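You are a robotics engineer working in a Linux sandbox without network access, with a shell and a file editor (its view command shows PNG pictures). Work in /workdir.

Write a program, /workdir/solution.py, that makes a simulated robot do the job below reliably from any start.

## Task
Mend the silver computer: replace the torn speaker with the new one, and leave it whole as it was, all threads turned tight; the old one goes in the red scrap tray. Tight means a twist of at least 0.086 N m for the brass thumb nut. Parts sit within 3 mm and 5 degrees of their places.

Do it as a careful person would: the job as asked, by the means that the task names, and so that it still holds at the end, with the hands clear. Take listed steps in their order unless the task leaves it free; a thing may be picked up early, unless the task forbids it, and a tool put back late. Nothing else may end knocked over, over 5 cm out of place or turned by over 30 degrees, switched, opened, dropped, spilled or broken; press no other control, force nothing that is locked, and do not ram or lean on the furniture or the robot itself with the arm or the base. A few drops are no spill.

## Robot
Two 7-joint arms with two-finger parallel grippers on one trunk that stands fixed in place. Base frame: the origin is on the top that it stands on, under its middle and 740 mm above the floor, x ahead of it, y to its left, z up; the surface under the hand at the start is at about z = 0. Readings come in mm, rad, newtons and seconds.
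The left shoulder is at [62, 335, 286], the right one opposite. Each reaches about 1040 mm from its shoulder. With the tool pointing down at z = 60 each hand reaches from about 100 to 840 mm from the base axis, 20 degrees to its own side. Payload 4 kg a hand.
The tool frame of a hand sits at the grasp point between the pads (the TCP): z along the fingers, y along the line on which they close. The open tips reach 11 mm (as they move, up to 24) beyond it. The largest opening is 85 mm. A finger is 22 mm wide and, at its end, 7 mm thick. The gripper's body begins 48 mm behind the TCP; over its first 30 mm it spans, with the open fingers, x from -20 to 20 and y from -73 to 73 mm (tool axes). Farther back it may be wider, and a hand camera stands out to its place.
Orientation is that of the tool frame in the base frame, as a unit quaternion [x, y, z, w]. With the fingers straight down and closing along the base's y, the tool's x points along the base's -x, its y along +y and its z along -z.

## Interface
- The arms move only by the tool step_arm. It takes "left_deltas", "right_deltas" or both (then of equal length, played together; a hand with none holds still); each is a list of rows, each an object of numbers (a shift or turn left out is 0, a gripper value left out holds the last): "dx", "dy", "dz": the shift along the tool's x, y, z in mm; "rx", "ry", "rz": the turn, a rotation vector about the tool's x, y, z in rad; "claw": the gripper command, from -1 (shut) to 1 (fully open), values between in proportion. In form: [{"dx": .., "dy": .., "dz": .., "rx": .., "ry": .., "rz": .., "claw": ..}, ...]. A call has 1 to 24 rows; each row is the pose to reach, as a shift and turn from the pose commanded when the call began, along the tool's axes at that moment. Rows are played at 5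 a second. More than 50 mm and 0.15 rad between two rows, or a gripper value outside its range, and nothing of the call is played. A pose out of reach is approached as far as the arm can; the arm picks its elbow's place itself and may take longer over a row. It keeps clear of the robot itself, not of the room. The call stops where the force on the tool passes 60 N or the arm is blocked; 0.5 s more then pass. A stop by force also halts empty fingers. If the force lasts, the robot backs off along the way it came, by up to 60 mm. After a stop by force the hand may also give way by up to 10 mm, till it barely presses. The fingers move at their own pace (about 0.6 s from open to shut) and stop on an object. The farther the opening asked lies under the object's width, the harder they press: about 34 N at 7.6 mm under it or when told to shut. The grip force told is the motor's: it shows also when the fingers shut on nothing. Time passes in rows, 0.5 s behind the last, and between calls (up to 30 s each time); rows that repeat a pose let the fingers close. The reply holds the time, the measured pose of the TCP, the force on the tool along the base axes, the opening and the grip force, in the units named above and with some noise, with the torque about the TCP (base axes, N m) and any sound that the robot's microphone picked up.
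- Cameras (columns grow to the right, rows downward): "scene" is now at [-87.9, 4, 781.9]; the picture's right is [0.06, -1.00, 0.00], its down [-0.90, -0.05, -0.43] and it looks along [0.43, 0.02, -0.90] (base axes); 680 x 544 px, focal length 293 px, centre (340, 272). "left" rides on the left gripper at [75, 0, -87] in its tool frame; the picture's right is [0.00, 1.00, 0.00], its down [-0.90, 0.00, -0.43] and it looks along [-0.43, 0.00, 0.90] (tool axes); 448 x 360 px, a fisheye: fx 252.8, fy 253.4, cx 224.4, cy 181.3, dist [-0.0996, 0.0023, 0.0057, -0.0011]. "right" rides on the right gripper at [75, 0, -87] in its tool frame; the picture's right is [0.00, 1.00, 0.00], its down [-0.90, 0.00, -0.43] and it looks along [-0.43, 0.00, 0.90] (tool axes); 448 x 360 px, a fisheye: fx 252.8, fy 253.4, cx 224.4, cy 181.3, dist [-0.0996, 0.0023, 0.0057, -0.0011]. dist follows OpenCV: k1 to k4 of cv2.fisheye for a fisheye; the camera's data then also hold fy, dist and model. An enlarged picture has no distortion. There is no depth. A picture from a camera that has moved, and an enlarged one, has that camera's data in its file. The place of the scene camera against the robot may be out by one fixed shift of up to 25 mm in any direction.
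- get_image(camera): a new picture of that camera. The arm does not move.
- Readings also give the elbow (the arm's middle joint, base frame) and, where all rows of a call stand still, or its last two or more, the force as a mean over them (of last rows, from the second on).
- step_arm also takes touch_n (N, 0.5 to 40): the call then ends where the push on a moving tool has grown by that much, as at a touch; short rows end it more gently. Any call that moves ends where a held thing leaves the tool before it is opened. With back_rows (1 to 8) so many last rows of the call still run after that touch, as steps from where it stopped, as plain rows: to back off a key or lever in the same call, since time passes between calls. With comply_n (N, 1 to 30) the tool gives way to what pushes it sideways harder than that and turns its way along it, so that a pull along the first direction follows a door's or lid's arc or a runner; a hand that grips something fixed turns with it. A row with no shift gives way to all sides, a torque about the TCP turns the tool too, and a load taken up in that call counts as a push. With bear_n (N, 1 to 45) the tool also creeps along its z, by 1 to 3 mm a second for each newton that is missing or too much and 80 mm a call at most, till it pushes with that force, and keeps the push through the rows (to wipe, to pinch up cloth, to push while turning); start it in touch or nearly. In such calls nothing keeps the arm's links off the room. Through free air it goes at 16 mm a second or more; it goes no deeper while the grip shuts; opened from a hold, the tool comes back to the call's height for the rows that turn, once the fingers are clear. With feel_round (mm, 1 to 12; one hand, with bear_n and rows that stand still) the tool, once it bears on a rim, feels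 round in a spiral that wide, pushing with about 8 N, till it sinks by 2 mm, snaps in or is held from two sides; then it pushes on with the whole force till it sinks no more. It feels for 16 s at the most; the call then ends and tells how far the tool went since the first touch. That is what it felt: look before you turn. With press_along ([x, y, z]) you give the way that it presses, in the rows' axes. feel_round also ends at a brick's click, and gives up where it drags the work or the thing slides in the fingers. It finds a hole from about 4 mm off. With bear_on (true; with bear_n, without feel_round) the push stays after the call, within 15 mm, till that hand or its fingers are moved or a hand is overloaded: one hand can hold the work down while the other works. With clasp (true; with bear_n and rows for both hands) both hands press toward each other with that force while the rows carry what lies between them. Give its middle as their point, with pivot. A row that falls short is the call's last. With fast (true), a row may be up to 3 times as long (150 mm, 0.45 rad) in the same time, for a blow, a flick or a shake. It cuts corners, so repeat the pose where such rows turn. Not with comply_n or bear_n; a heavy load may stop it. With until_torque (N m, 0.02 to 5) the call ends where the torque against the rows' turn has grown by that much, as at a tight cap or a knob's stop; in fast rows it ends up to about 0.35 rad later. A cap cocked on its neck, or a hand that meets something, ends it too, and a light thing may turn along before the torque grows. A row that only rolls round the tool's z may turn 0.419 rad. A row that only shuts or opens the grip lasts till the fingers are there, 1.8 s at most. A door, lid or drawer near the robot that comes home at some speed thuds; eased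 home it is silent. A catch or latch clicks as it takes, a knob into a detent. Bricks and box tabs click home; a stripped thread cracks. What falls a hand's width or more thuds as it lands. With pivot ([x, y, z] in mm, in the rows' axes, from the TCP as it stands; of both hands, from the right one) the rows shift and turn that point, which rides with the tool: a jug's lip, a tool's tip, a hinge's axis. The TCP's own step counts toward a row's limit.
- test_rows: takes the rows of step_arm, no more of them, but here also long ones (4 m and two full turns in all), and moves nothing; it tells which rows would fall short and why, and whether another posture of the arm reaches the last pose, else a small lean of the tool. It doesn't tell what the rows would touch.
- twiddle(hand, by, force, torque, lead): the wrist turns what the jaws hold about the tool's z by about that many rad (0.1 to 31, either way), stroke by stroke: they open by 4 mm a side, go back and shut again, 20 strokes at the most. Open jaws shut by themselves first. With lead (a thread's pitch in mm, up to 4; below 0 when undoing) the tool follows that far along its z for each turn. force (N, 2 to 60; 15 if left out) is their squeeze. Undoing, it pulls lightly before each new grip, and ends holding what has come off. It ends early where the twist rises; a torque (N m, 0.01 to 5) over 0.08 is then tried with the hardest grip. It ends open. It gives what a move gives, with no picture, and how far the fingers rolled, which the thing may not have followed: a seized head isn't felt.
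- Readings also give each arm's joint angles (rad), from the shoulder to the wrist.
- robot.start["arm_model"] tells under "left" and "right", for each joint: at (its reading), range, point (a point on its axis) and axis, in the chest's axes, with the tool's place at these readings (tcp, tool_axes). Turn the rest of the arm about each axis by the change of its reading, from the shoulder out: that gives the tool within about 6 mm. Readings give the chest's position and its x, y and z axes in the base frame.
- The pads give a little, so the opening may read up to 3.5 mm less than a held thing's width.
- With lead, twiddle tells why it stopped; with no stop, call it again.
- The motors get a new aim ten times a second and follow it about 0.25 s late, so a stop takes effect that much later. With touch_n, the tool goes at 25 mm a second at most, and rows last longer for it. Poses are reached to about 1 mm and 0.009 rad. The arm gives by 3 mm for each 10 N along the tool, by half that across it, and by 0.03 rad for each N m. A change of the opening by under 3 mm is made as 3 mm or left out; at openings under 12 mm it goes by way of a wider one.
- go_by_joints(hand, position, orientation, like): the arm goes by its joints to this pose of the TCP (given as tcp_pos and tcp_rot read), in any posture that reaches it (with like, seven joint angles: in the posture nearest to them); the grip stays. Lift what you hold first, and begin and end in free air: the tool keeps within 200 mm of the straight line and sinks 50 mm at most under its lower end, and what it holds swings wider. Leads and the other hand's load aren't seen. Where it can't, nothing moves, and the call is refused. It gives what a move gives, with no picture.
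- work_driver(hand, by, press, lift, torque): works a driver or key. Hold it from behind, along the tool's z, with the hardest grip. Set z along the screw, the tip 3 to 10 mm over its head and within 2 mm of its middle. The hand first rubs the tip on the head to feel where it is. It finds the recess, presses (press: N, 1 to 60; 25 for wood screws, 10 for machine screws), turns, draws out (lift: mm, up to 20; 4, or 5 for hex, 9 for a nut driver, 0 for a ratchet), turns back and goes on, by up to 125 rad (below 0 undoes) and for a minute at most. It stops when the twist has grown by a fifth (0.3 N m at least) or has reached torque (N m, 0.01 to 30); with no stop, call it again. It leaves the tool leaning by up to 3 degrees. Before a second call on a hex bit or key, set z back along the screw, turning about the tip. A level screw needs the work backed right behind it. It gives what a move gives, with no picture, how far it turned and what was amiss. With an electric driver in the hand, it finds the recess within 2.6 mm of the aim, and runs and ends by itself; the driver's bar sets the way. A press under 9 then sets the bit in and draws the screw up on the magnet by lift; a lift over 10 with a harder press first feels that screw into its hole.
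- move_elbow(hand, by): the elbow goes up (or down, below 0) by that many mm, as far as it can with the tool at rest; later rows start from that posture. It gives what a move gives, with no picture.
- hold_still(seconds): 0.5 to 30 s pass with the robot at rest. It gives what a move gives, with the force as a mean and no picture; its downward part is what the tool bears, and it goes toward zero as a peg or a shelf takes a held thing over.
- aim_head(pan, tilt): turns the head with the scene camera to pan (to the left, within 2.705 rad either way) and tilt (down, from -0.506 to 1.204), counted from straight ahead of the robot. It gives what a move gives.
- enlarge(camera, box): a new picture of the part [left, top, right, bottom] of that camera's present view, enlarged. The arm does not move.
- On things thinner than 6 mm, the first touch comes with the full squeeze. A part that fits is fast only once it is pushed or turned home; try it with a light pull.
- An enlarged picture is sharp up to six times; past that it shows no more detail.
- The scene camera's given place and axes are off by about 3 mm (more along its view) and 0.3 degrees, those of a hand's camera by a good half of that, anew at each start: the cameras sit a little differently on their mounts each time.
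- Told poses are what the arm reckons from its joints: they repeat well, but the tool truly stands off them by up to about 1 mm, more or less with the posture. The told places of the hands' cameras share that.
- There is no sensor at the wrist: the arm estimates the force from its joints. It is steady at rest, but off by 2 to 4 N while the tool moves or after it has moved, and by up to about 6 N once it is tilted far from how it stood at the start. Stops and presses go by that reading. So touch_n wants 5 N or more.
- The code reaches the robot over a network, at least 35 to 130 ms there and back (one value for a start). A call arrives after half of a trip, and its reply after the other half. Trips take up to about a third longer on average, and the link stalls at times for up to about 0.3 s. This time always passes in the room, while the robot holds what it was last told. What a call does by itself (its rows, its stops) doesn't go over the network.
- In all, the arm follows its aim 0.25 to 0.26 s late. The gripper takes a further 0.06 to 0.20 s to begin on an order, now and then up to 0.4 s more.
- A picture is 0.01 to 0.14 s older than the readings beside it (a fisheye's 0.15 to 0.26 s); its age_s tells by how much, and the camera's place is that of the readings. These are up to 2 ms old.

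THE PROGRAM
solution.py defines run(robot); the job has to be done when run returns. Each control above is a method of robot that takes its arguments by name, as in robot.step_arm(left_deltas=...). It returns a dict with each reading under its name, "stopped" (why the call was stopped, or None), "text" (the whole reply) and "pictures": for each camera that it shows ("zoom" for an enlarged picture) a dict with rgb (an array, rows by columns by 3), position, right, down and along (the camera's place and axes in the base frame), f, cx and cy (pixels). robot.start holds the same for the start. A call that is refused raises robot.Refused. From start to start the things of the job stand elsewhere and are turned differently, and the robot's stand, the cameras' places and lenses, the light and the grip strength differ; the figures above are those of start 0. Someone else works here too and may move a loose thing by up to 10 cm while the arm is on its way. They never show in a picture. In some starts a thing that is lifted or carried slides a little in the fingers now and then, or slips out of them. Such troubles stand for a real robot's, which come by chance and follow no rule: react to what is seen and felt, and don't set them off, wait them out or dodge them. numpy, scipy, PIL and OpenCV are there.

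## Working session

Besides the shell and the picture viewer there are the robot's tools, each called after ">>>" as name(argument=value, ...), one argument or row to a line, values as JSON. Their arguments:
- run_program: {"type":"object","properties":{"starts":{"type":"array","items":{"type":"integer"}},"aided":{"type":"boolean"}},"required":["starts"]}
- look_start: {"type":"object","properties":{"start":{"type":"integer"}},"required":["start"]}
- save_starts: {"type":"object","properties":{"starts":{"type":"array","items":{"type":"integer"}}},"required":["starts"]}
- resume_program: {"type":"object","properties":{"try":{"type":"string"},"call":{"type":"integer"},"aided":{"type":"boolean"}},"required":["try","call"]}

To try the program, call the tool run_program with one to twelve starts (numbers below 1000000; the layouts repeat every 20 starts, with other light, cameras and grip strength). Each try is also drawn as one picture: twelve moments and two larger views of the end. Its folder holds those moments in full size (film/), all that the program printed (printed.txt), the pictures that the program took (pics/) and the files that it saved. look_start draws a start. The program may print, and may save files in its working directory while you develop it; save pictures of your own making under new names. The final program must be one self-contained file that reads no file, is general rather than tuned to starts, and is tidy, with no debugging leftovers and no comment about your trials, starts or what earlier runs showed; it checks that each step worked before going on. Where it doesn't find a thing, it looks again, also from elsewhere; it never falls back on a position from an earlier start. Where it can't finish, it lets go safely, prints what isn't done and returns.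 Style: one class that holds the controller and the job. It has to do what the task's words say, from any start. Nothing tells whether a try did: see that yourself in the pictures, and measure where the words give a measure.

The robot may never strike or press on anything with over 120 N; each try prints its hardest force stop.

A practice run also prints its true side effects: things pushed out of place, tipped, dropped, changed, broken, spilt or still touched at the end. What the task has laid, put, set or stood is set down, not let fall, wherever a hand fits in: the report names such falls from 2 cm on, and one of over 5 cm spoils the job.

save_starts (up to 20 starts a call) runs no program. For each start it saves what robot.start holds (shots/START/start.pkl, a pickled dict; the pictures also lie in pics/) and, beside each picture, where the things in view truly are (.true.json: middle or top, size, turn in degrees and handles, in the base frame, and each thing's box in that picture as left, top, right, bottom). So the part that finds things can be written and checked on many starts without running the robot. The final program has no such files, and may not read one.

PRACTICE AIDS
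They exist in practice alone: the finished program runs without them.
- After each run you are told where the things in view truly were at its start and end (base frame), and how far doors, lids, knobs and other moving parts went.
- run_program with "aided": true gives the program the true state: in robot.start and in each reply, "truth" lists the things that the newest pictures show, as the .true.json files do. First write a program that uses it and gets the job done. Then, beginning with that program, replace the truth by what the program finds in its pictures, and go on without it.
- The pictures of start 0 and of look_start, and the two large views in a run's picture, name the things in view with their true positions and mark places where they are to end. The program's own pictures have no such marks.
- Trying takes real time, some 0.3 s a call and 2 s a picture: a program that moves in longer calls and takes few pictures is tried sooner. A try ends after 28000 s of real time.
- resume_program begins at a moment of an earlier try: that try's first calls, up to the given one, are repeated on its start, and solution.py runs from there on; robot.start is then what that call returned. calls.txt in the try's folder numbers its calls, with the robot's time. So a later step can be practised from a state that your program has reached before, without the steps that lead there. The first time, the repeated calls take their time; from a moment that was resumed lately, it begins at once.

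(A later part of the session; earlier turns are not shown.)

View /workdir/pics/m1.png

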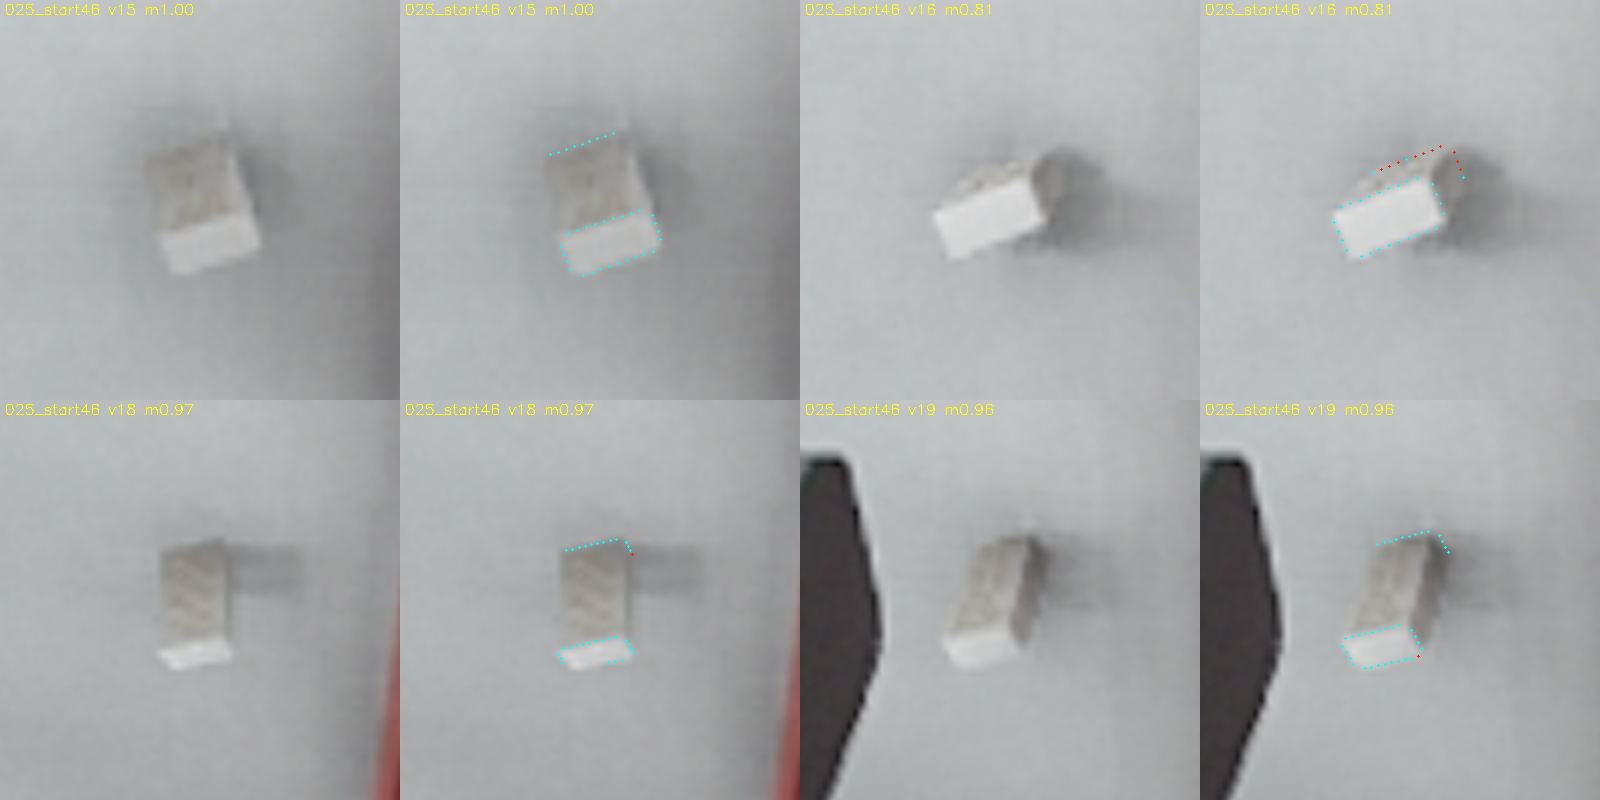

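```bash
cd /workdir && ls && wc -l src/* && cat src/a_head* src/b_geo* src/c_things*
```

```text
dev
old
pics
runs
shots
solution.py
src
start0
   13 src/a_head.py
  109 src/b_geo.py
  148 src/c_things.py
  222 src/d_vis.py
  674 src/e_job.py
 1166 total
"""Replaces the torn speaker of the silver computer with the new one.

Every thing is known by its edges and is found by fitting them to the pictures of a hand camera.
Lengths are in mm, poses are 4 x 4 matrices in the base frame, and turns are in degrees unless
they go to the robot.
"""
import re
from types import SimpleNamespace

import cv2
import numpy as np
from scipy.spatial.transform import Rotation

# ---------------------------------------------------------------- poses


def frame(x=0.0, y=0.0, z=0.0, yaw=0.0):
    """The pose of a level thing."""
    return rigid((x, y, z), (0, 0, np.radians(yaw)))


def rigid(shift, turn=(0, 0, 0)):
    """The pose made of a shift and a rotation vector."""
    pose = np.eye(4)
    pose[:3, :3] = Rotation.from_rotvec(turn).as_matrix()
    pose[:3, 3] = shift
    return pose


def turn_of(pose):
    return Rotation.from_matrix(pose[:3, :3]).as_rotvec()


def yaw_of(pose):
    """The turn about the vertical; the y axis tells it for a level thing and for the tool alike."""
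    return np.degrees(np.arctan2(-pose[0, 1], pose[1, 1]))


def tilt_of(pose):
    return np.degrees(np.arccos(min(1.0, abs(pose[2, 2]))))


def wrap(angle, period=360.0):
    return (angle + period / 2) % period - period / 2


def carry(pose, points):
    return np.asarray(points, float) @ pose[:3, :3].T + pose[:3, 3]


def raised(pose, by):
    return frame(z=by) @ pose


def at_height(pose, z):
    return raised(pose, z - pose[2, 3])


def levelled(pose, z):
    return frame(pose[0, 3], pose[1, 3], z, yaw_of(pose))


def apart(a, b):
    """The level distance between two poses."""
    return np.linalg.norm(a[:2, 3] - b[:2, 3])


def unit(vectors):
    return vectors / np.linalg.norm(vectors, axis=-1, keepdims=True)


def tip(opening):
    """How far the fingertips reach beyond the TCP: they swing outward on links as they shut."""
    return np.sqrt(57.15 ** 2 - (opening / 2 - 5) ** 2) - 32.6


inv = np.linalg.inv
DOWN = np.diag([-1.0, 1.0, -1.0, 1.0])

# ---------------------------------------------------------------- shapes
# A shape is an array of edge samples: x, y, top, foot, the outward normal's x and y, and shade.
# Each sample is a bit of an upright wall. What outlines it is its foot while it faces the camera
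# and its top while it faces away; a mark on a flat face has both at one height.

DARK, LIGHT, EITHER = 1, -1, 0


def wall(x0, y0, x1, y1, top, foot, shade=EITHER, pitch=2.0):
    """A straight edge with the thing on its left."""
    start, run = np.array([x0, y0], float), np.array([x1 - x0, y1 - y0], float)
    count = max(1, round(np.linalg.norm(run) / pitch))
    normal = unit(np.array([run[1], -run[0]]))
    return np.array([[*(start + run * (i + 0.5) / count), top, foot, *normal, shade] for i in range(count)])


def ring(x, y, radius, top, foot, shade=EITHER, pitch=1.5, arc=(0, 360)):
    """A round edge; a hole has a radius below zero."""
    count = max(3, round(abs(radius) * np.radians(arc[1] - arc[0]) / pitch))
    angles = np.radians(arc[0] + (arc[1] - arc[0]) * (np.arange(count) + 0.5) / count)
    return np.array([[x + abs(radius) * c, y + abs(radius) * s, top, foot, np.sign(radius) * c, np.sign(radius) * s,
                      shade] for c, s in zip(np.cos(angles), np.sin(angles))])


def block(x0, y0, x1, y1, top, foot, shade=EITHER, corner=1.0, pitch=2.0):
    """The four sides of a box, without its corners."""
    return np.vstack([wall(*ends, top, foot, shade, pitch) for ends in (
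        (x0 + corner, y0, x1 - corner, y0), (x1, y0 + corner, x1, y1 - corner),
        (x1 - corner, y1, x0 + corner, y1), (x0, y1 - corner, x0, y0 + corner))])


def shifted(shape, by):
    return shape + [by[0], by[1], by[2], by[2], 0, 0, 0]


def size_of(shape):
    return np.abs(shape[:, :2]).max()


def corners_of(shape):
    return np.vstack([shape[:, :3], shape[:, [0, 1, 3]]])


# ---------------------------------------------------------------- the things
# The computer's frame lies on the bench under the middle between its two studs, with x toward its
# main board. A part's frame lies under its middle, with the computer's axes when it is in its seat.


def edges(*walls, shade=EITHER):
    return np.vstack([wall(*row, shade) for row in walls])


CASE = np.vstack([
    edges((62, 94, 62, 14, 14.4, 14.4), (62, 10, 62, -76, 17.5, 14.2), (61.9, -83, 61.9, -109, 14.7, 14.7),
          (-53, 87, 50, 86.9, 24, 14.3), (53.5, 91, 53.5, 130, 23.5, 14.9), shade=DARK),
    edges((-61.7, 130, -61.8, -109, 24.3, 8.5), (-48, -121.5, 55, -121.5, 24.9, 8),
          (-15.1, -36.4, -15.1, -67.4, 18.9, 18.4), (45, -67.4, 45, -36.4, 18.9, 13.6)),
    edges((37, 44.9, 51, 44.9, 25.5, 25.5), (51, 60.9, 37, 60.9, 25.5, 25.5), (52, 46, 52, 60, 25.5, 25.5),
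          shade=LIGHT),
    ring(-48, 0, 4, 24.8, 24.8, LIGHT), ring(48, 0, 4, 24.8, 24.8, LIGHT)])
SPEAKER = shifted(np.vstack([
    edges((28.1, 77.6, 20.7, 74.3, 24.7, 17), (20.5, 70.7, 23, 60.7, 24.7, 18.1), (23.3, 57.6, 25.4, 20.6, 24.8, 18.1),
          (21.7, 16.2, -24.2, 20.1, 24.8, 17.2), (-34.5, 9.6, -34.5, -3.4, 25.2, 16.7),
          (-24.3, -18, -9.2, -20, 23.7, 21.1), (-4.8, -24.4, -5, -87.4, 24, 19.8), (-2.3, -106.7, 17.7, -109.5, 24, 22),
          (21.9, -92.4, 22.8, -76.4, 24.1, 21.3), (24.9, -72.3, 34.8, -73.4, 23.9, 21.3),
          (37.6, -70.4, 37.6, -50.4, 24, 20), (34.4, -7.4, 34.5, 5.6, 25.1, 17.5), (33.9, 14.6, 32.4, 40.6, 25.2, 19.5),
          (32, 43.6, 29.9, 74.6, 25.4, 19.1), shade=DARK),
    ring(14.1, -41.3, 15.2, 24.9, 24.9, LIGHT, 3), ring(14.1, -41.3, 11.6, 24.9, 24.9, DARK, 3),
    block(-30.2, 7.9, -2.2, 17, 25.4, 25.4, LIGHT)]), (-1.7, 16, -15))
SLOTS = 9.3 * np.arange(8) - 32.55
GUARD = np.vstack([block(-28.4, -40.85, 28.4, 40.85, 11.5, 9.3, corner=3)]
                  + [wall(-17 * side, y + 3.45 * side, 17 * side, y + 3.45 * side, 11.5, 9.3, pitch=5)
                     for y in SLOTS for side in (-1, 1)])
NUT = np.vstack([ring(0, 0, 7.55, 9, 0), ring(0, 0, 7.5, 9, 9), ring(0, 0, -2.3, 9, 9)])
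TOPPLED_NUT = np.vstack(
    [wall(7.4 * side, -3.5 * side, 7.4 * side, 3.5 * side, 9.5, 5.5, pitch=0.8) for side in (-1, 1)]
    + [(7.5 * np.sin(angle), 4.5 * side, 7.5 + 7.5 * np.cos(angle), 7.5 - 7.5 * np.cos(angle), 0, side, EITHER)
       for angle in np.linspace(-0.9, 0.9, 13) for side in (-1, 1)])
BRACKET = np.vstack([piece for side in (-1, 1) for piece in (
    wall(24 * side, -6.4 * side, 40 * side, -6.4 * side, 2.4, 1.5),
    wall(40 * side, 6.4 * side, 24 * side, 6.4 * side, 2.4, 1.5),
    wall(20 * side, 6.25 * side, -20 * side, 6.25 * side, 8.2, 1.5),
    ring(48 * side, 0, 6.9, 2.9, 0.1, arc=(-30 - 90 * side, 210 - 90 * side)), ring(48 * side, 0, -2.5, 2.9, 2.9))])
TRAY = block(-54.2, -114.2, 54.2, 114.2, 19.5, 0, LIGHT, corner=10, pitch=4)

# A tint weighs the logarithms of red, green and blue, taken against the picture's white, and adds a constant.
# A thing shows it at its spots.
RED, GREEN, BRASS, PALE = (1, -0.5, -0.5, 0), (-0.5, 1, -0.5, 0), (0, 1, -1, 0), (0.33, 0.33, 0.33, 0.43)

# A slack tells how far a fit may leave the pose it began at, along and about the thing's own axes.
LYING = (4, 4, 0.3, 0.002, 0.002, 0.06)
SHOWN = (3, 3, 3.0, 0.002, 0.002, 0.03)
LEFT = (2, 2, 1.0, 0.02, 0.02, 0.04)
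FALLEN = (5, 5, 4.0, 0.1, 0.1, 0.1)

BOARD = 8.0
TRAY_FLOOR = 12.0
PITCH = 0.7
THREAD = 4.4
TIGHT = 0.14


def grid(xs, ys, z):
    return [(x, y, z) for x in xs for y in ys]


def pitched(angle):
    """A lean of the tool about the line of its grip; above zero, its camera goes up."""
    return rigid((0, 0, 0), (0, np.radians(angle), 0))


def make_hold(x, y, tips, yaw, width, opening=None, pitch=0):
    """A way to take a part: the fingertips' place and the tool's turn in its frame, and its width there."""
    pose = frame(x, y, tips, yaw) @ DOWN @ pitched(pitch) @ frame(z=-tip(width))
    return SimpleNamespace(pose=pose, width=width, opening=opening or width + 11)


def make_stance(body, spin, spots, holds=(), face=()):
    """How a thing looks and may be taken when it lies on one of its sides.

    Spin is half the turn after which it looks the same. The first hold is the one for its next step:
    into its seat, or over onto its next side. The edges of its face show only from above.
    """
    return dict(body=body, shape=np.vstack([body, *face]), spin=spin, spots=spots,
                holds=[make_hold(*hold) for hold in holds])


def make_thing(name, tint=None, least=0.55, **stances):
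    """Least is how well a picture of it must match."""
    thing = SimpleNamespace(name=name, tint=tint, least=least, stances=stances, pose=None, lost=True, slack=LYING)
    set_stance(thing, 'upright')
    return thing


def set_stance(thing, stance):
    vars(thing).update(thing.stances[stance], stance=stance)


def make_part(name, seat, park, proud, **looks):
    """Seat and park, where it waits, are in the computer's frame.

    Proud is how far above its seat the part may come to rest before it is pushed or turned home.
    """
    part = make_thing(name, **looks)
    vars(part).update(seat=frame(*seat), park=frame(*park), proud=proud, seated=True, hold=None, held=None, misses=0,
                      fallen=False, tried=False)
    return part


def make_speaker(name, tint, park):
    holds = [(14.1, -43, 6.5, -90.5, 43, 53), (14.1, -43, 4, -90.5, 43), (-1.7, 17, 4, -90, 69),
             (26, 58, 4, -85, 10), (6.5, -78, 6, -90, 27)]
    return make_part(name, (1.7, -16, 15), park, 1.5, tint=tint,
                     upright=make_stance(SPEAKER, 180, grid((-28, -18, -8), (26, 31), 10.4), holds))


def make_bracket():
    holds = [(x, 0, tips, -180, 12.8, 24) for x, tips in ((0, 2.3), (-14, 2.3), (14, 2.3), (-34, 0.5), (34, 0.5))]
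    return make_part('bracket', (0, 0, 25.3), (300, -475), 1.5, tint=PALE,
                     upright=make_stance(BRACKET, 90, grid((-16, -8, 0, 8, 16), (-3, 3), 8.2), holds))


def make_nut(name, x, park):
    holds = [(0, 0, 1.7, -90, 14.5, 24)] + [(0, 0, 3, yaw, 14.5, 20) for yaw in (-180, -90, -135, -45)]
    side_holds = [(0, 4, 2, -90, 14.5, 24), (0, 0, 6, -180, 9, 18), (0, 0, 3.5, -90, 14.5, 20)]
    spots = grid((-3.5, 3.5), (-3.5, 3.5), 9)
    return make_part(name, (x, 0, 28), park, 5.9, tint=BRASS, upright=make_stance(NUT, 0, spots, holds),
                     upturned=make_stance(NUT, 0, spots, [(0, -2, 3.9, -90, 14.5, 24, -17)] + holds),
                     toppled=make_stance(TOPPLED_NUT, 90, grid((-3, 3), (-2, 2), 14.4), side_holds))


def make_guard():
    holds = [(0, y, tips, -90, 56.8, opening)
             for y, tips, opening in ((20.2, 6.3, 69), (0, 7, 66), (-25, 7, 66), (28, 8, 64))]
    return make_part('guard', (15, -68.7, 17), (335, -365), 2.8, tint=GREEN,
                     upright=make_stance(GUARD, 90, grid((-25, 25), (-28, 0, 28), 11.5), holds))


def make_link():
    def lying(x, y, top, holds):
        spots = grid(np.linspace(-0.8, 0.8, 5) * x, (-0.63 * y, 0.63 * y), top)
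        return make_stance(block(-x, -y, x, y, top, 0, pitch=1.5), 90, spots, holds,
                           [block(-x, -y, x, y, top, top, LIGHT, pitch=1.5)])

    holds = [(0, 0, 2, -90, 31.6, 42), (0, 0, 2.5, -180, 15.8), (9, 0, 2.5, -180, 15.8, 22),
             (-9, 0, 2.5, -180, 15.8, 22), (0, 0, 3, -90, 31.6, 37)]
    return make_part('link', (36, 52.85, 25.7), (305, -432), 2.6, tint=PALE, least=0.62,
                     upright=lying(15.8, 7.9, 8.2, holds),
                     upturned=lying(15.8, 7.9, 8.2, [(0, 0, 3.9, -90, 31.6, 42, -17)] + holds),
                     toppled=lying(15.8, 4.1, 15.8, [(0, 4, 7, -90, 31.6, 42), (0, 0, 8, -180, 8.2)]),
                     upended=lying(7.9, 4.1, 31.6, [(0, 4, 7, -90, 15.8), (0, 0, 10, -180, 8.2), (0, 0, 18, -90, 15.8)]))
```

```bash
cd /workdir && cat src/d_vis*
```

```text
# ---------------------------------------------------------------- seeing


def camera_of(picture):
    """The told pose of a picture's camera."""
    pose = np.eye(4)
    axes = np.column_stack([picture['right'], picture['down'], picture['along']])
    pose[:3, :3] = Rotation.from_matrix(axes).as_matrix()
    pose[:3, 3] = picture['position']
    return pose


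def make_view(picture, camera, tool=None, opening=None):
    """A picture with its camera's pose; where the fingers are in it, it is marked as hidden."""
    pixels = cv2.GaussianBlur(picture['rgb'].astype(np.float32), (0, 0), 0.7)
    view = SimpleNamespace(picture=picture, pixels=pixels, camera=camera, tool=tool, white=np.percentile(pixels, 90),
                           hidden=np.zeros(pixels.shape[:2], np.uint8))
    if tool is not None:
        end, half = tip(opening), opening / 2
        for side in (-1, 1):
            pad = [(11, half - 0.3, end), (11, half + 7.5, end), (11, half - 0.3, end - 38), (11, half + 12, end - 12),
                   (11, half + 16, end - 38)]
            links = [(17, half + 3, end - 42), (14, half + 18, end - 33), (14, 70, -52), (20, min(half + 3, 13), -70)]
            for limb in (pad, links):
                hide(view, carry(tool, [(x * front, y * side, z) for x, y, z in limb for front in (-1, 1)]))
        hide(view, carry(tool, [(x, y, z) for x in (-20, 20) for y in (-40, 40) for z in (-48, -70)]))
    return view


def tint_of(view, colours, tint):
    return np.log(colours / np.float32(view.white) + 0.12) @ np.float32(tint[:3]) + tint[3]


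def in_tint(view, tint):
    """The same view, in which only what has a tint is bright."""
    pixels = np.clip(tint_of(view, view.pixels, tint), 0.15, 0.55) * 400
    return SimpleNamespace(**{**vars(view), 'pixels': np.dstack([pixels] * 3)})


def hide(view, points):
    """Marks what lies behind the convex body around these points as hidden."""
    between = np.linspace(0, 1, 4)[:, None, None, None]
    sparse = points[::max(1, len(points) // 12)]
    points = np.vstack([points, (between * sparse[:, None] + (1 - between) * sparse[None]).reshape(-1, 3)])
    outline = cv2.convexHull(np.round(np.clip(project(view, points), -5000, 5000)).astype(np.int32))
    cv2.fillConvexPoly(view.hidden, outline, 1)


def project(view, points):
    """The columns and rows at which points of the base frame show."""
    local = (np.asarray(points, float) - view.camera[:3, 3]) @ view.camera[:3, :3]
    lens, across = view.picture, np.hypot(local[..., 0], local[..., 1]) + 1e-9
    if 'dist' in lens:
        angle = np.minimum(np.arctan2(across, local[..., 2]), 1.7)
        scale = angle * np.polyval([*lens['dist'][::-1], 1], angle ** 2) / across
    else:
        scale = 1 / np.maximum(local[..., 2], 1.0)
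    focal = [lens['f'], lens.get('fy', lens['f'])]
    return local[..., :2] * scale[..., None] * focal + [lens['cx'] - 0.5, lens['cy'] - 0.5]


def sample(view, points, pixels=None):
    """The colours at a two-dimensional array of points, and whether each point can be seen."""
    places = project(view, points).astype(np.float32)
    colours = cv2.remap(view.pixels if pixels is None else pixels, places, None, cv2.INTER_LINEAR,
                        borderMode=cv2.BORDER_REPLICATE)
    return colours, cv2.remap(view.hidden, places, None, cv2.INTER_NEAREST, borderValue=1) == 0


def pixel_size(view, point):
    """The width in mm that a pixel covers at a point."""
    step = project(view, point + view.camera[:3, 0]) - project(view, point)
    return 1 / np.maximum(np.linalg.norm(step, axis=-1), 1e-3)


def outline_of(view, shape, pose):
    """The points of a shape that outline it for this camera, and their normals."""
    normals = np.column_stack([shape[:, 4:6], np.zeros(len(shape))]) @ pose[:3, :3].T
    tops, feet = carry(pose, shape[:, :3]), carry(pose, shape[:, [0, 1, 3]])
    facing = np.sum((view.camera[:3, 3] - tops) * normals, axis=1) > 0
    return np.where(facing[:, None], feet, tops), normals


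def edge_directions(view, centre, z, half, step):
    """A level map of the edges around a centre: twice their normal's angle, as a complex number."""
    fine = step / 2
    line = np.arange(-2 * half, 2 * half + 1) * fine
    x, y = np.meshgrid(centre[0] + line, centre[1] + line, indexing='ij')
    blur = 0.5 * fine / pixel_size(view, np.array([centre[0], centre[1], z]))
    pixels = cv2.GaussianBlur(view.pixels, (0, 0), min(blur, 6)) if blur > 0.7 else view.pixels
    colours, seen = sample(view, np.dstack([x, y, np.full_like(x, z)]), pixels)
    colours = np.log(colours + 25)
    slope = (cv2.Sobel(colours, -1, 0, 1) + 1j * cv2.Sobel(colours, -1, 1, 0)) / 8
    square = slope ** 2 * cv2.erode(seen.astype(np.uint8), np.ones((3, 3)))[..., None]
    real, imag, power = (cv2.GaussianBlur(part.sum(axis=2), (0, 0), 1.0)[::2, ::2]
                         for part in (square.real, square.imag, np.abs(square)))
    return (real + 1j * imag) / (power + 0.003)


def tint_at(view, tint, points):
    """How strongly a two-dimensional array of points shows a tint; unseen points count as not at all."""
    colours, seen = sample(view, points)
    return tint_of(view, colours, tint) * seen


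def has_tint(view, thing, pose):
    """Whether a thing's spots that are in sight show its tint: a pale thing nearly all, another a third."""
    if thing.tint is None:
        return True
    tints = tint_at(view, thing.tint, carry(pose, thing.spots)[None])
    return np.sum(tints > 0.15) >= max(1, (0.8 if thing.tint is PALE else 0.3) * np.count_nonzero(tints))


def search(view, thing, around, reach, turn, step, count):
    """The poses within a reach and a turn of a given one at which a thing matches the picture best."""
    shape = thing.shape[::max(1, len(thing.shape) // 110)]
    centre = around[:3, 3]
    radii = np.hypot(shape[:, 0], shape[:, 1])
    span = int(np.ceil(reach / step))
    half, width = span + int(radii.max() / step) + 12, 2 * span + 1
    turns = int(np.ceil(np.radians(turn) * np.sqrt(np.mean(radii ** 2)) / step))
    maps, best, best_yaw = {}, np.full((width, width), -1.0), np.zeros((width, width))
    if thing.tint is not None:
        line = np.arange(-half, half + 1) * step
        level = np.dstack(np.broadcast_arrays(line[:, None], line, thing.spots[0][2])) + centre
        tinted = np.clip(cv2.dilate(tint_at(view, thing.tint, level), np.ones((3, 3))) / 0.2, 0.3, 1)
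    for yaw in np.linspace(-turn, turn, 2 * turns + 1):
        points, normals = outline_of(view, shape, around @ frame(yaw=yaw))
        cells = np.round((points[:, :2] - centre[:2]) / step).astype(int) + half - span
        phases = (unit(normals[:, :2]) @ [1, -1j]).astype(np.complex64) ** 2
        total = np.zeros((width, width), np.complex64)
        for (i, j), layer, phase in zip(cells, np.round(points[:, 2] / (2 * step)), phases):
            if layer not in maps:
                maps[layer] = edge_directions(view, centre, 2 * step * layer, half, step)
            total += phase * maps[layer][i:i + width, j:j + width]
        if thing.tint is not None:
            cells = np.round((carry(around @ frame(yaw=yaw), thing.spots) - centre)[:, :2] / step).astype(int)
            total *= np.mean([tinted[i:i + width, j:j + width] for i, j in cells + half - span], axis=0)
        better = total.real / len(shape) > best
        best[better], best_yaw[better] = total.real[better] / len(shape), yaw
    peaks = np.argwhere(best >= cv2.dilate(best, np.ones((5, 5))))
    peaks = sorted(peaks, key=lambda cell: -best[tuple(cell)])[:count]
    return [frame(*((cell - span) * step)) @ around @ frame(yaw=best_yaw[tuple(cell)]) for cell in peaks]


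def measure(view, shape, pose, reach):
    """For each sample in sight: how far across the line of sight the picture's edge lies from it."""
    points, normals = outline_of(view, shape, pose)
    tangents = np.cross(pose[:3, 2], normals)
    across = unit(np.cross(points - view.camera[:3, 3], tangents))
    across *= np.sign(np.sum(across * normals, axis=1))[:, None]
    sizes = pixel_size(view, points)
    in_sight = sample(view, points[None])[1][0]
    step = max(0.06, 0.5 * np.median(sizes[in_sight])) if in_sight.any() else 1.0
    half = max(3, int(np.ceil(reach / step)))
    offsets = np.arange(-half - 3, half + 4) * step
    lines = points[:, None] + offsets[:, None] * across[:, None]
    colours = sum(sample(view, lines + along * step * tangents[:, None])[0] for along in (-3, 0, 3)) / 3
    slope = colours[:, 4:] - colours[:, :-4]
    strength = np.linalg.norm(slope, axis=2)
    left, middle, right = strength[:, :-2], strength[:, 1:-1], strength[:, 2:]
    contrast = middle / (colours[:, 3:-3].mean(axis=2) + 30)
    right_way = slope[:, 1:-1].sum(axis=2) * shape[:, 6:7] >= 0
    peak = (middle >= left) & (middle > right) & (contrast > 0.06) & right_way
    merit = peak * contrast / (contrast + 0.25) * np.exp(-(offsets[3:-3] / (half * step)) ** 2)
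    pick = np.arange(len(shape)), merit.argmax(axis=1)
    curve = np.minimum(left[pick] - 2 * middle[pick] + right[pick], -1e-6)
    gap = offsets[3:-3][pick[1]] + step * np.clip((left[pick] - right[pick]) / (2 * curve), -0.5, 0.5)
    return SimpleNamespace(points=points, across=across, gap=gap, in_sight=in_sight,
                           found=in_sight & (merit[pick] > 0), noise=0.1 + 0.35 * sizes)


def motion_terms(edges, pose):
    """How the gaps that were found close with a shift and a turn along the axes of a pose."""
    across = edges.across[edges.found] @ pose[:3, :3]
    arms = (edges.points[edges.found] - pose[:3, 3]) @ pose[:3, :3]
    return np.hstack([across, np.cross(arms, across)])


def solve(terms, gaps, noise, drift, slack, reach):
    """The robust least-squares step; drift is how far the unknowns have left what was expected."""
    step, prior = np.zeros(terms.shape[1]), 1 / np.asarray(slack, float) ** 2
    for width in (reach, reach / 2, reach / 4, reach / 4):
        weights = min(1, 40 / max(1, len(gaps))) / noise ** 2 / (1 + ((gaps - terms @ step) / (noise + width)) ** 2) ** 2
        step = np.linalg.solve(terms.T * weights @ terms + np.diag(prior), terms.T * weights @ gaps - prior * drift)
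    return step


def joined(measured, name):
    return np.concatenate([getattr(edges, name)[edges.found] for edges in measured])


def refine(views, shape, pose, slack, reach=1.6):
    """Fits a shape to the pictures, within a slack along and about each of its own axes.

    Gives the pose, the share of the shape that is in sight, and the share of that which matches:
    in all, and among the edges of the direction that matches worst.
    """
    drift = np.zeros(6)
    for width in (reach, reach, reach / 2, 0.6, 0.5):
        measured = [measure(view, shape, pose, width) for view in views]
        terms = np.vstack([motion_terms(edges, pose) for edges in measured])
        step = solve(terms, joined(measured, 'gap'), joined(measured, 'noise'), drift, slack, width)
        pose, drift = pose @ rigid(step[:3], step[3:]), drift + step
    close = np.abs(joined(measured, 'gap') - terms @ step) < 0.1 + 1.5 * joined(measured, 'noise')
    matched = np.vstack([shape[edges.found, 4:6] for edges in measured])[close]
    shown = np.vstack([shape[edges.in_sight, 4:6] for edges in measured])
    shares = np.linalg.solve(shown.T @ shown + 2 * np.eye(2), matched.T @ matched + np.eye(2))
    return SimpleNamespace(pose=pose, seen=max(edges.in_sight.mean() for edges in measured),
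                           match=len(matched) / max(1, len(shown)), worst=np.linalg.eigvals(shares).real.min())


def look_alikes(view, shape, pose):
    """Poses at other heights and tilts, in which a shape looks about the same to this camera."""
    poses = []
    for tilt in ((0, 0, 0), (0.2, 0, 0), (-0.2, 0, 0), (0, 0.2, 0), (0, -0.2, 0)):
        fit = refine([view], shape, pose @ rigid((0, 0, 0), tilt), (5, 5, 8, 0.03, 0.03, 0.1), 4.0)
        ray = fit.pose[:3, 3] - view.camera[:3, 3]
        if fit.match > 0.45:
            poses += [frame(*(ray / ray[2] * (z - fit.pose[2, 3]))) @ fit.pose for z in range(0, 40, 5)]
    return poses
```

```bash
cd /workdir && sed -n 1,340p src/e_job.py
```

```text
# ---------------------------------------------------------------- the robot and the job

SHOULDERS = {'left': np.array([62.0, 335.0]), 'right': np.array([62.0, -335.0])}
NEAREST, FARTHEST = 245, 685
MIDDLE_TURNS = {'left': 150, 'right': -145}
EASY_TURNS = {'left': 90, 'right': 125}
RESTS = {'left': frame(400, 540, 350, 150) @ DOWN, 'right': frame(520, -250, 220, -90) @ DOWN}
WORK_AREA = frame(226, 130)
LOOKOUTS = [(80, -270), (200, -290), (30, -40), (190, -70), (130, -440), (310, -430), (0, 100)]
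TIPPING_PLACE = frame(80, -270, BOARD, -160)
HOVER = 73.0
STROKE = (-290, 30)
STROKE_RISE = PITCH * (STROKE[1] - STROKE[0]) / 360


def stretch(hand, pose):
    """The level distance of a pose from a shoulder."""
    return np.linalg.norm(pose[:2, 3] - SHOULDERS[hand])


def kept_between(hand, pose, nearest, farthest):
    """A pose, moved straight toward or away from a shoulder to within these distances of it."""
    length = stretch(hand, pose)
    return frame(*(pose[:2, 3] - SHOULDERS[hand]) * (np.clip(length, nearest, farthest) / length - 1)) @ pose


class SpeakerRepair:
    """Takes the computer apart down to its speaker, and puts it together again with the new one."""

    def __init__(self, robot):
        self.robot, self.readings, self.hand = robot, dict(robot.start), 'left'
        self.load, self.snapped = None, False
        self.told_mounts = {hand: inv(self.tool_of(hand)) @ camera_of(robot.start['pictures'][hand])
                            for hand in SHOULDERS}
        self.mounts = dict(self.told_mounts)
        self.aim = self.tool
        self.old = make_speaker('torn speaker', RED, (185, -271, TRAY_FLOOR))
        self.new = make_speaker('new speaker', GREEN, (42, -238, BOARD))
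        self.nuts = [make_nut('near thumb nut', -48, (205, -432)), make_nut('far thumb nut', 48, (250, -432))]
        self.clips = [make_guard(), make_link()]
        self.covers = [make_bracket(), *self.nuts, *self.clips]
        self.parts = [self.old, self.new, *self.covers]
        self.computer = make_thing('computer', upright=make_stance(CASE, 180, None))
        self.tray = make_thing('scrap tray', least=0.8, upright=make_stance(TRAY, 90, None))
        self.computer.pose, self.bench = WORK_AREA, SimpleNamespace(name='bench', pose=WORK_AREA, lost=False)
        self.mark(self.new, False)

    # ------------------------------------------------------------ the arms

    def call(self, control, **arguments):
        reply = getattr(self.robot, control)(**arguments)
        self.readings.update(reply)
        for sound in re.findall(r'\b(snap|pop)\b', reply['text']):
            self.snapped = sound == 'snap'
        return reply

    def tool_of(self, hand):
        return rigid(self.readings[hand + '_tcp_pos'], Rotation.from_quat(self.readings[hand + '_tcp_rot']).as_rotvec())

    @property
    def tool(self):
        return self.tool_of(self.hand)

    @property
    def opening(self):
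        return self.readings[self.hand + '_opening']

    @property
    def joints(self):
        return np.array(self.readings[self.hand + '_joint angles'])

    @property
    def wrist(self):
        """The tool's turn about the vertical, counted on past half a turn as the last joint has it."""
        rough = MIDDLE_TURNS[self.hand] + np.degrees(self.joints[6]) * (1 if self.hand == 'right' else -1)
        return rough + wrap(yaw_of(self.aim) - rough)

    def play(self, rows, end, **options):
        """Plays rows that lead to a pose, and gives why they were stopped, if they were.

        Rows count from the commanded pose, which is not told. The aim follows it by reckoning. That
        drifts with the length of the way, so the aim is drawn by as much toward the measured pose.
        """
        stopped = self.call('step_arm', **{self.hand + '_deltas': rows}, **options)['stopped'] or ''
        share = min(1.0, np.linalg.norm(end[:3, 3] - self.aim[:3, 3]) / 100)
        off = inv(end) @ self.tool
        astray = np.linalg.norm(off[:3, 3]) > 4 or np.linalg.norm(turn_of(off)) > 0.04
        if 'measured' in stopped or (astray and 'touch_n' not in options):
            self.aim = self.tool
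        elif stopped:
            self.aim = at_height(end, self.tool[2, 3])
        else:
            self.aim = end @ rigid(share * off[:3, 3], share / 3 * turn_of(off))
        if self.load and ('left the tool' in stopped or self.opening < self.load.hold.width / 2):
            part = self.load
            self.let_go()
            part.fallen, part.tried = True, False
            raise RuntimeError(f'the {part.name} slipped out of the fingers')
        return stopped

    def follow(self, poses, opening=None, **options):
        claw = {} if opening is None else {'claw': opening / 42.5 - 1}
        for first in range(0, len(poses), 22):
            piece = poses[first:first + 22]
            rows = [dict(zip(('dx', 'dy', 'dz', 'rx', 'ry', 'rz'), map(float, [*step[:3, 3], *turn_of(step)])), **claw)
                    for step in inv(self.aim) @ piece]
            stopped = self.play(rows, piece[-1], **options)
            if stopped:
                return stopped
        return ''

    def grip(self, opening):
        self.play([{'claw': opening / 42.5 - 1}], self.aim)

    def roll(self, wrist, **options):
        angle = float(np.radians(self.wrist - wrist))
        count = int(abs(angle) / 0.418) + 1
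        rows = [{'rz': angle * (i + 1) / count} for i in range(count)]
        return self.play(rows, self.aim @ rigid((0, 0, 0), (0, 0, angle)), **options)

    def plumb(self, goal, pace=5, **options):
        """Goes up or down to a pose, on the vertical through it."""
        heights = np.linspace(self.aim[2, 3], goal[2, 3], int(abs(goal[2, 3] - self.aim[2, 3]) / pace) + 2)
        return self.follow([at_height(goal, z) for z in heights[1:]], **options)

    def lower(self, goal, force=6, beyond=3.0):
        """Goes down to a pose by touch, and gives how far above it the tool came to rest."""
        if self.aim[2, 3] < goal[2, 3] + 15 or not self.plumb(raised(goal, 12), touch_n=force + 2):
            self.plumb(raised(goal, -beyond), 1.5, touch_n=force)
        return self.tool[2, 3] - goal[2, 3]

    def rise(self):
        if self.aim[2, 3] < HOVER - 3 and self.plumb(at_height(self.aim, HOVER), touch_n=15):
            raise RuntimeError('the hand is caught')

    def travel(self, goal, opening=None):
        """Goes to a pose in free air, over everything on the bench and not too near the shoulder.

        A tool that leans far stands upright to turn, or the wrist would fold over.
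        """
        self.rise()
        if self.hand == 'right' and self.aim[1, 3] > self.bench.pose[1, 3] - 140 > goal[1, 3]:
            self.tuck_elbow()
        if max(tilt_of(self.aim), tilt_of(goal)) > 25 and abs(wrap(yaw_of(goal) - yaw_of(self.aim))) > 20:
            for pose in (self.aim, goal):
                self.travel(levelled(pose, pose[2, 3]) @ DOWN)
        start, middle = self.aim, MIDDLE_TURNS[self.hand]
        turn = wrap(yaw_of(goal) - yaw_of(start))
        if abs(turn) > 20:
            turn = middle + wrap(yaw_of(goal) - middle) - self.wrist
        shift, lean = goal[:3, 3] - start[:3, 3], turn_of(inv(frame(yaw=turn) @ start) @ goal)
        count = int(max(np.linalg.norm(shift) / 30, (np.radians(abs(turn)) + np.linalg.norm(lean)) / 0.13)) + 1
        nearest = min(NEAREST, stretch(self.hand, start), stretch(self.hand, goal))
        poses = []
        for share in np.linspace(0, 1, count + 1)[1:]:
            pose = frame(yaw=turn * share) @ start @ rigid((0, 0, 0), lean * share)
            pose[:3, 3] = start[:3, 3] + shift * share
            poses.append(kept_between(self.hand, pose, nearest, np.inf))
        if self.follow(poses + [goal] * 2, opening):
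            self.lift_elbow()
            raise RuntimeError(f'the {self.hand} hand was stopped on its way')
        if np.linalg.norm(self.tool[:3, 3] - goal[:3, 3]) > 6:
            raise RuntimeError(f'the {self.hand} hand did not get where it was to go')

    def lift_elbow(self):
        self.call('move_elbow', hand=self.hand, by=300)
        self.aim = self.tool

    def tuck_elbow(self):
        """Brings the right elbow inward, away from the wall at that side.

        The elbow swings outward as the tool turns to the left. Lifted there, it swings in on the way back.
        """
        shoulder, wrist = SHOULDERS['right'], self.wrist
        ahead, elbow = unit(self.aim[:2, 3] - shoulder), self.readings['right_elbow'][:2] - shoulder
        outward = ahead[1] * elbow[0] - ahead[0] * elbow[1]
        if outward - 1.5 * (wrist + 90) > -70:
            self.roll(STROKE[1])
            self.lift_elbow()
            self.roll(min(wrist, -90))

    def rest(self):
        self.travel(at_height(self.aim, max(130, self.aim[2, 3])))
        self.travel(RESTS[self.hand])

    def use(self, hand):
        """Takes the hand at work out of the way, and turns the other arm's shoulder forward if it leans back."""
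        if hand != self.hand:
            self.rest()
            self.lift_elbow()
            self.hand, self.aim = hand, self.tool_of(hand)
        if self.joints[1] < 0 and self.aim[2, 3] > 200:
            self.rest()
            like = wrap(self.joints * [1, -1, 1, 1, 1, 1, 1] + [np.pi, 0, np.pi, 0, 0, 0, 0], 2 * np.pi)
            self.call('go_by_joints', hand=hand, position=self.readings[hand + '_tcp_pos'],
                      orientation=self.readings[hand + '_tcp_rot'], like=like.tolist())
            self.lift_elbow()

    # ------------------------------------------------------------ finding things

    def look(self):
        """A picture of the hand's camera; what the hand holds is measured in it, and then hidden."""
        picture = self.call('get_image', camera=self.hand)['pictures'][self.hand]
        tool = camera_of(picture) @ inv(self.told_mounts[self.hand])
        tool[:3, 3] = self.tool[:3, 3]
        view = make_view(picture, tool @ self.mounts[self.hand], tool, self.opening)
        if self.load:
            self.measure_load(view)
            hide(view, carry(tool @ self.load.held, corners_of(self.load.shape)))
        return view

    def measure_load(self, view):
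        """Finds how the held part sits: between the pads it can slide, and pitch about their line."""
        part = self.load
        axes = np.abs(part.held[:3, :3].T)
        slack = np.concatenate([axes @ [2.0, 0.5, 0.3], axes @ [0.008, 0.03, 0.012]])
        fit = refine([view], part.body, view.tool @ part.held, slack, 2.0)
        if fit.match < 0.65:
            slides = [rigid((x, 0, z), (0, pitch, 0)) for x in (-6, -3, 0, 3, 6) for z in (0, 3, 6)
                      for pitch in (-0.16, -0.08, 0, 0.08, 0.16)]
            fits = [refine([view], part.body, view.tool @ slide @ part.held, slack, 2.0) for slide in slides]
            best = max(fits, key=lambda other: other.match * other.seen)
            fit = best if best.match > fit.match + 0.15 else fit
        part.lost = fit.match < 0.45
        if not part.lost:
            part.held = inv(view.tool) @ fit.pose
        return fit

    def mark(self, part, seated):
        """Notes whether a part is in the computer, whose edges change with it."""
        part.seated, shape = seated, CASE
        for other in self.parts:
            if other.seated:
                size = np.abs(other.shape[:, :2]).max(axis=0) + 2
                under = np.all(np.abs(shape[:, :2] - other.seat[:2, 3]) < size, axis=1) & (other in self.covers)
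                shape = np.vstack([shape[~under], shifted(other.body, other.seat[:3, 3])])
        self.computer.shape = self.computer.stances['upright']['shape'] = shape

    def best_fit(self, thing, views, poses, slack, reach):
        """The best of the fits that begin at these poses and pass for the thing, if any does.

        A fit counts for less the farther it lies from the thing's last place, and the more it leans.
        """
        twins = [self.computer.pose @ nut.seat if nut.seated else nut.pose
                 for nut in self.nuts if thing in self.nuts and nut is not thing]
        fits = [refine(views, thing.shape, pose, slack, reach) for pose in poses]
        for fit in fits:
            distance = 0 if thing.pose is None else apart(fit.pose, thing.pose)
            fit.credit = min(fit.match, fit.worst + 0.3) - 0.001 * distance
            fit.merit = fit.credit * np.sqrt(fit.seen) - 0.2 * tilt_of(fit.pose) / size_of(thing.shape)
        fits = [fit for fit in fits if fit.seen > 0.3 and fit.credit > thing.least
                and any(has_tint(view, thing, fit.pose) for view in views)
                and all(apart(fit.pose, twin) > 8 for twin in twins)]
        return max(fits, key=lambda fit: fit.merit, default=None)

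    def spot(self, thing, view, slack=None):
        """Looks for a thing about where it is believed to be, and notes its pose."""
        view, slack = in_tint(view, RED) if thing is self.tray else view, slack or thing.slack
        fit = self.best_fit(thing, [view], [thing.pose], slack, 2.0)
        if fit is None or fit.match < 0.75:
            poses = [pose for lift in ((0,) if slack is LYING else (0, -2.5, 2.5))
                     for pose in search(view, thing, raised(thing.pose, lift), 14, min(thing.spin, 6), 1.5, 5)]
            fit = self.best_fit(thing, [view], [thing.pose] + poses, slack, 2.5)
        thing.lost = fit is None
        if thing.lost:
            raise RuntimeError(f'the {thing.name} is not where it was')
        thing.pose = fit.pose
        return fit

    def floors_under(self, pose):
        """The heights at which a part may lie flat at a place."""
        if self.tray.pose is not None and np.all(np.abs((inv(self.tray.pose) @ pose)[:2, 3]) < [54, 114]):
            return [TRAY_FLOOR]
        return [0, BOARD]

    def scan(self, thing, views):
        """The best fit of a thing anywhere under the hand, if there is one.

        A part may lie on anything and lean, which shows in two pictures from places a little apart.
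        """
        x, y = np.mean([view.tool[:2, 3] + view.camera[:2, 3] for view in views], axis=0) / 2
        yaw = 0.0 if thing.pose is None or thing.spin == 0 else yaw_of(thing.pose)
        step = np.clip(size_of(thing.shape) / 35, 1.2, 3.0)
        heights = (4, 20) if thing in self.parts else (BOARD if thing is self.tray else 0,) * 2
        found = [(view, pose) for view, z in zip(views, heights)
                 for pose in search(view, thing, frame(x, y, z, yaw), 170, thing.spin, step, 6)]
        if thing in self.parts:
            poses = [other for view, pose in found for other in look_alikes(view, thing.shape, pose)]
            fit = self.best_fit(thing, views, poses, FALLEN, 2.5)
        else:
            fit = self.best_fit(thing, views, [pose for _, pose in found], SHOWN, 1.5 * step + 1)
        if fit is None or fit.seen < 0.6:
            return None
        floors = self.floors_under(fit.pose) if thing in self.parts else heights[:1]
        poses = [levelled(fit.pose, z) for z in floors if abs(z - fit.pose[2, 3]) < 4]
        flat = self.best_fit(thing, views, poses, LYING, 2.5)
        fit.slack = LEFT if thing in self.parts else LYING
        if flat and flat.merit > fit.merit - 0.1:
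            fit.pose, fit.slack = flat.pose, LYING
        return fit

    def sight(self, thing, views):
        """Notes where a thing lies, and on which of its sides, if it is under the hand."""
        views = [in_tint(view, RED) if thing is self.tray else view for view in views]
        known, fits = thing.stance, {}
        for stance in ('upturned' if known == 'upturned' else 'upright', 'toppled', 'upended'):
            if stance in thing.stances:
                set_stance(thing, stance)
                fits[stance] = self.scan(thing, views)
        merits = {stance: fit.merit - 0.1 * (stance in ('toppled', 'upended')) for stance, fit in fits.items() if fit}
        set_stance(thing, max(merits, key=merits.get, default=known))
        if merits:
            fit = fits[thing.stance]
            if thing.pose is not None and apart(thing.pose, fit.pose) > 20:
                thing.misses = 0
            thing.pose, thing.slack, thing.lost = fit.pose, fit.slack, False
            return fit

    def seek(self, *things):
        """Looks from one place after another, the nearest first, till none of these things is lost."""
        places, last = [self.bench.pose @ frame(x, y) for x, y in LOOKOUTS], things[0].pose
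        if last is not None:
            above = frame(last[0, 3], max(last[1, 3] - 20, min(place[1, 3] for place in places)))
            places = sorted(places + [above], key=lambda place: apart(place, last))
        for place in places:
            if any(thing.lost for thing in things):
                if self.load is None:
                    self.use('right')
                views = []
                for aside in (-35, 35):
                    goal = frame(place[0, 3] + aside, place[1, 3] - aside, 170, -90) @ DOWN
                    self.travel(kept_between(self.hand, goal, NEAREST, FARTHEST), None if self.load else 85)
                    views.append(self.look())
                for thing in things:
                    if thing.lost:
                        self.sight(thing, views)
        missing = [thing.name for thing in things if thing.lost]
        if missing:
            raise RuntimeError(f'the {" and the ".join(missing)} could not be found')
```

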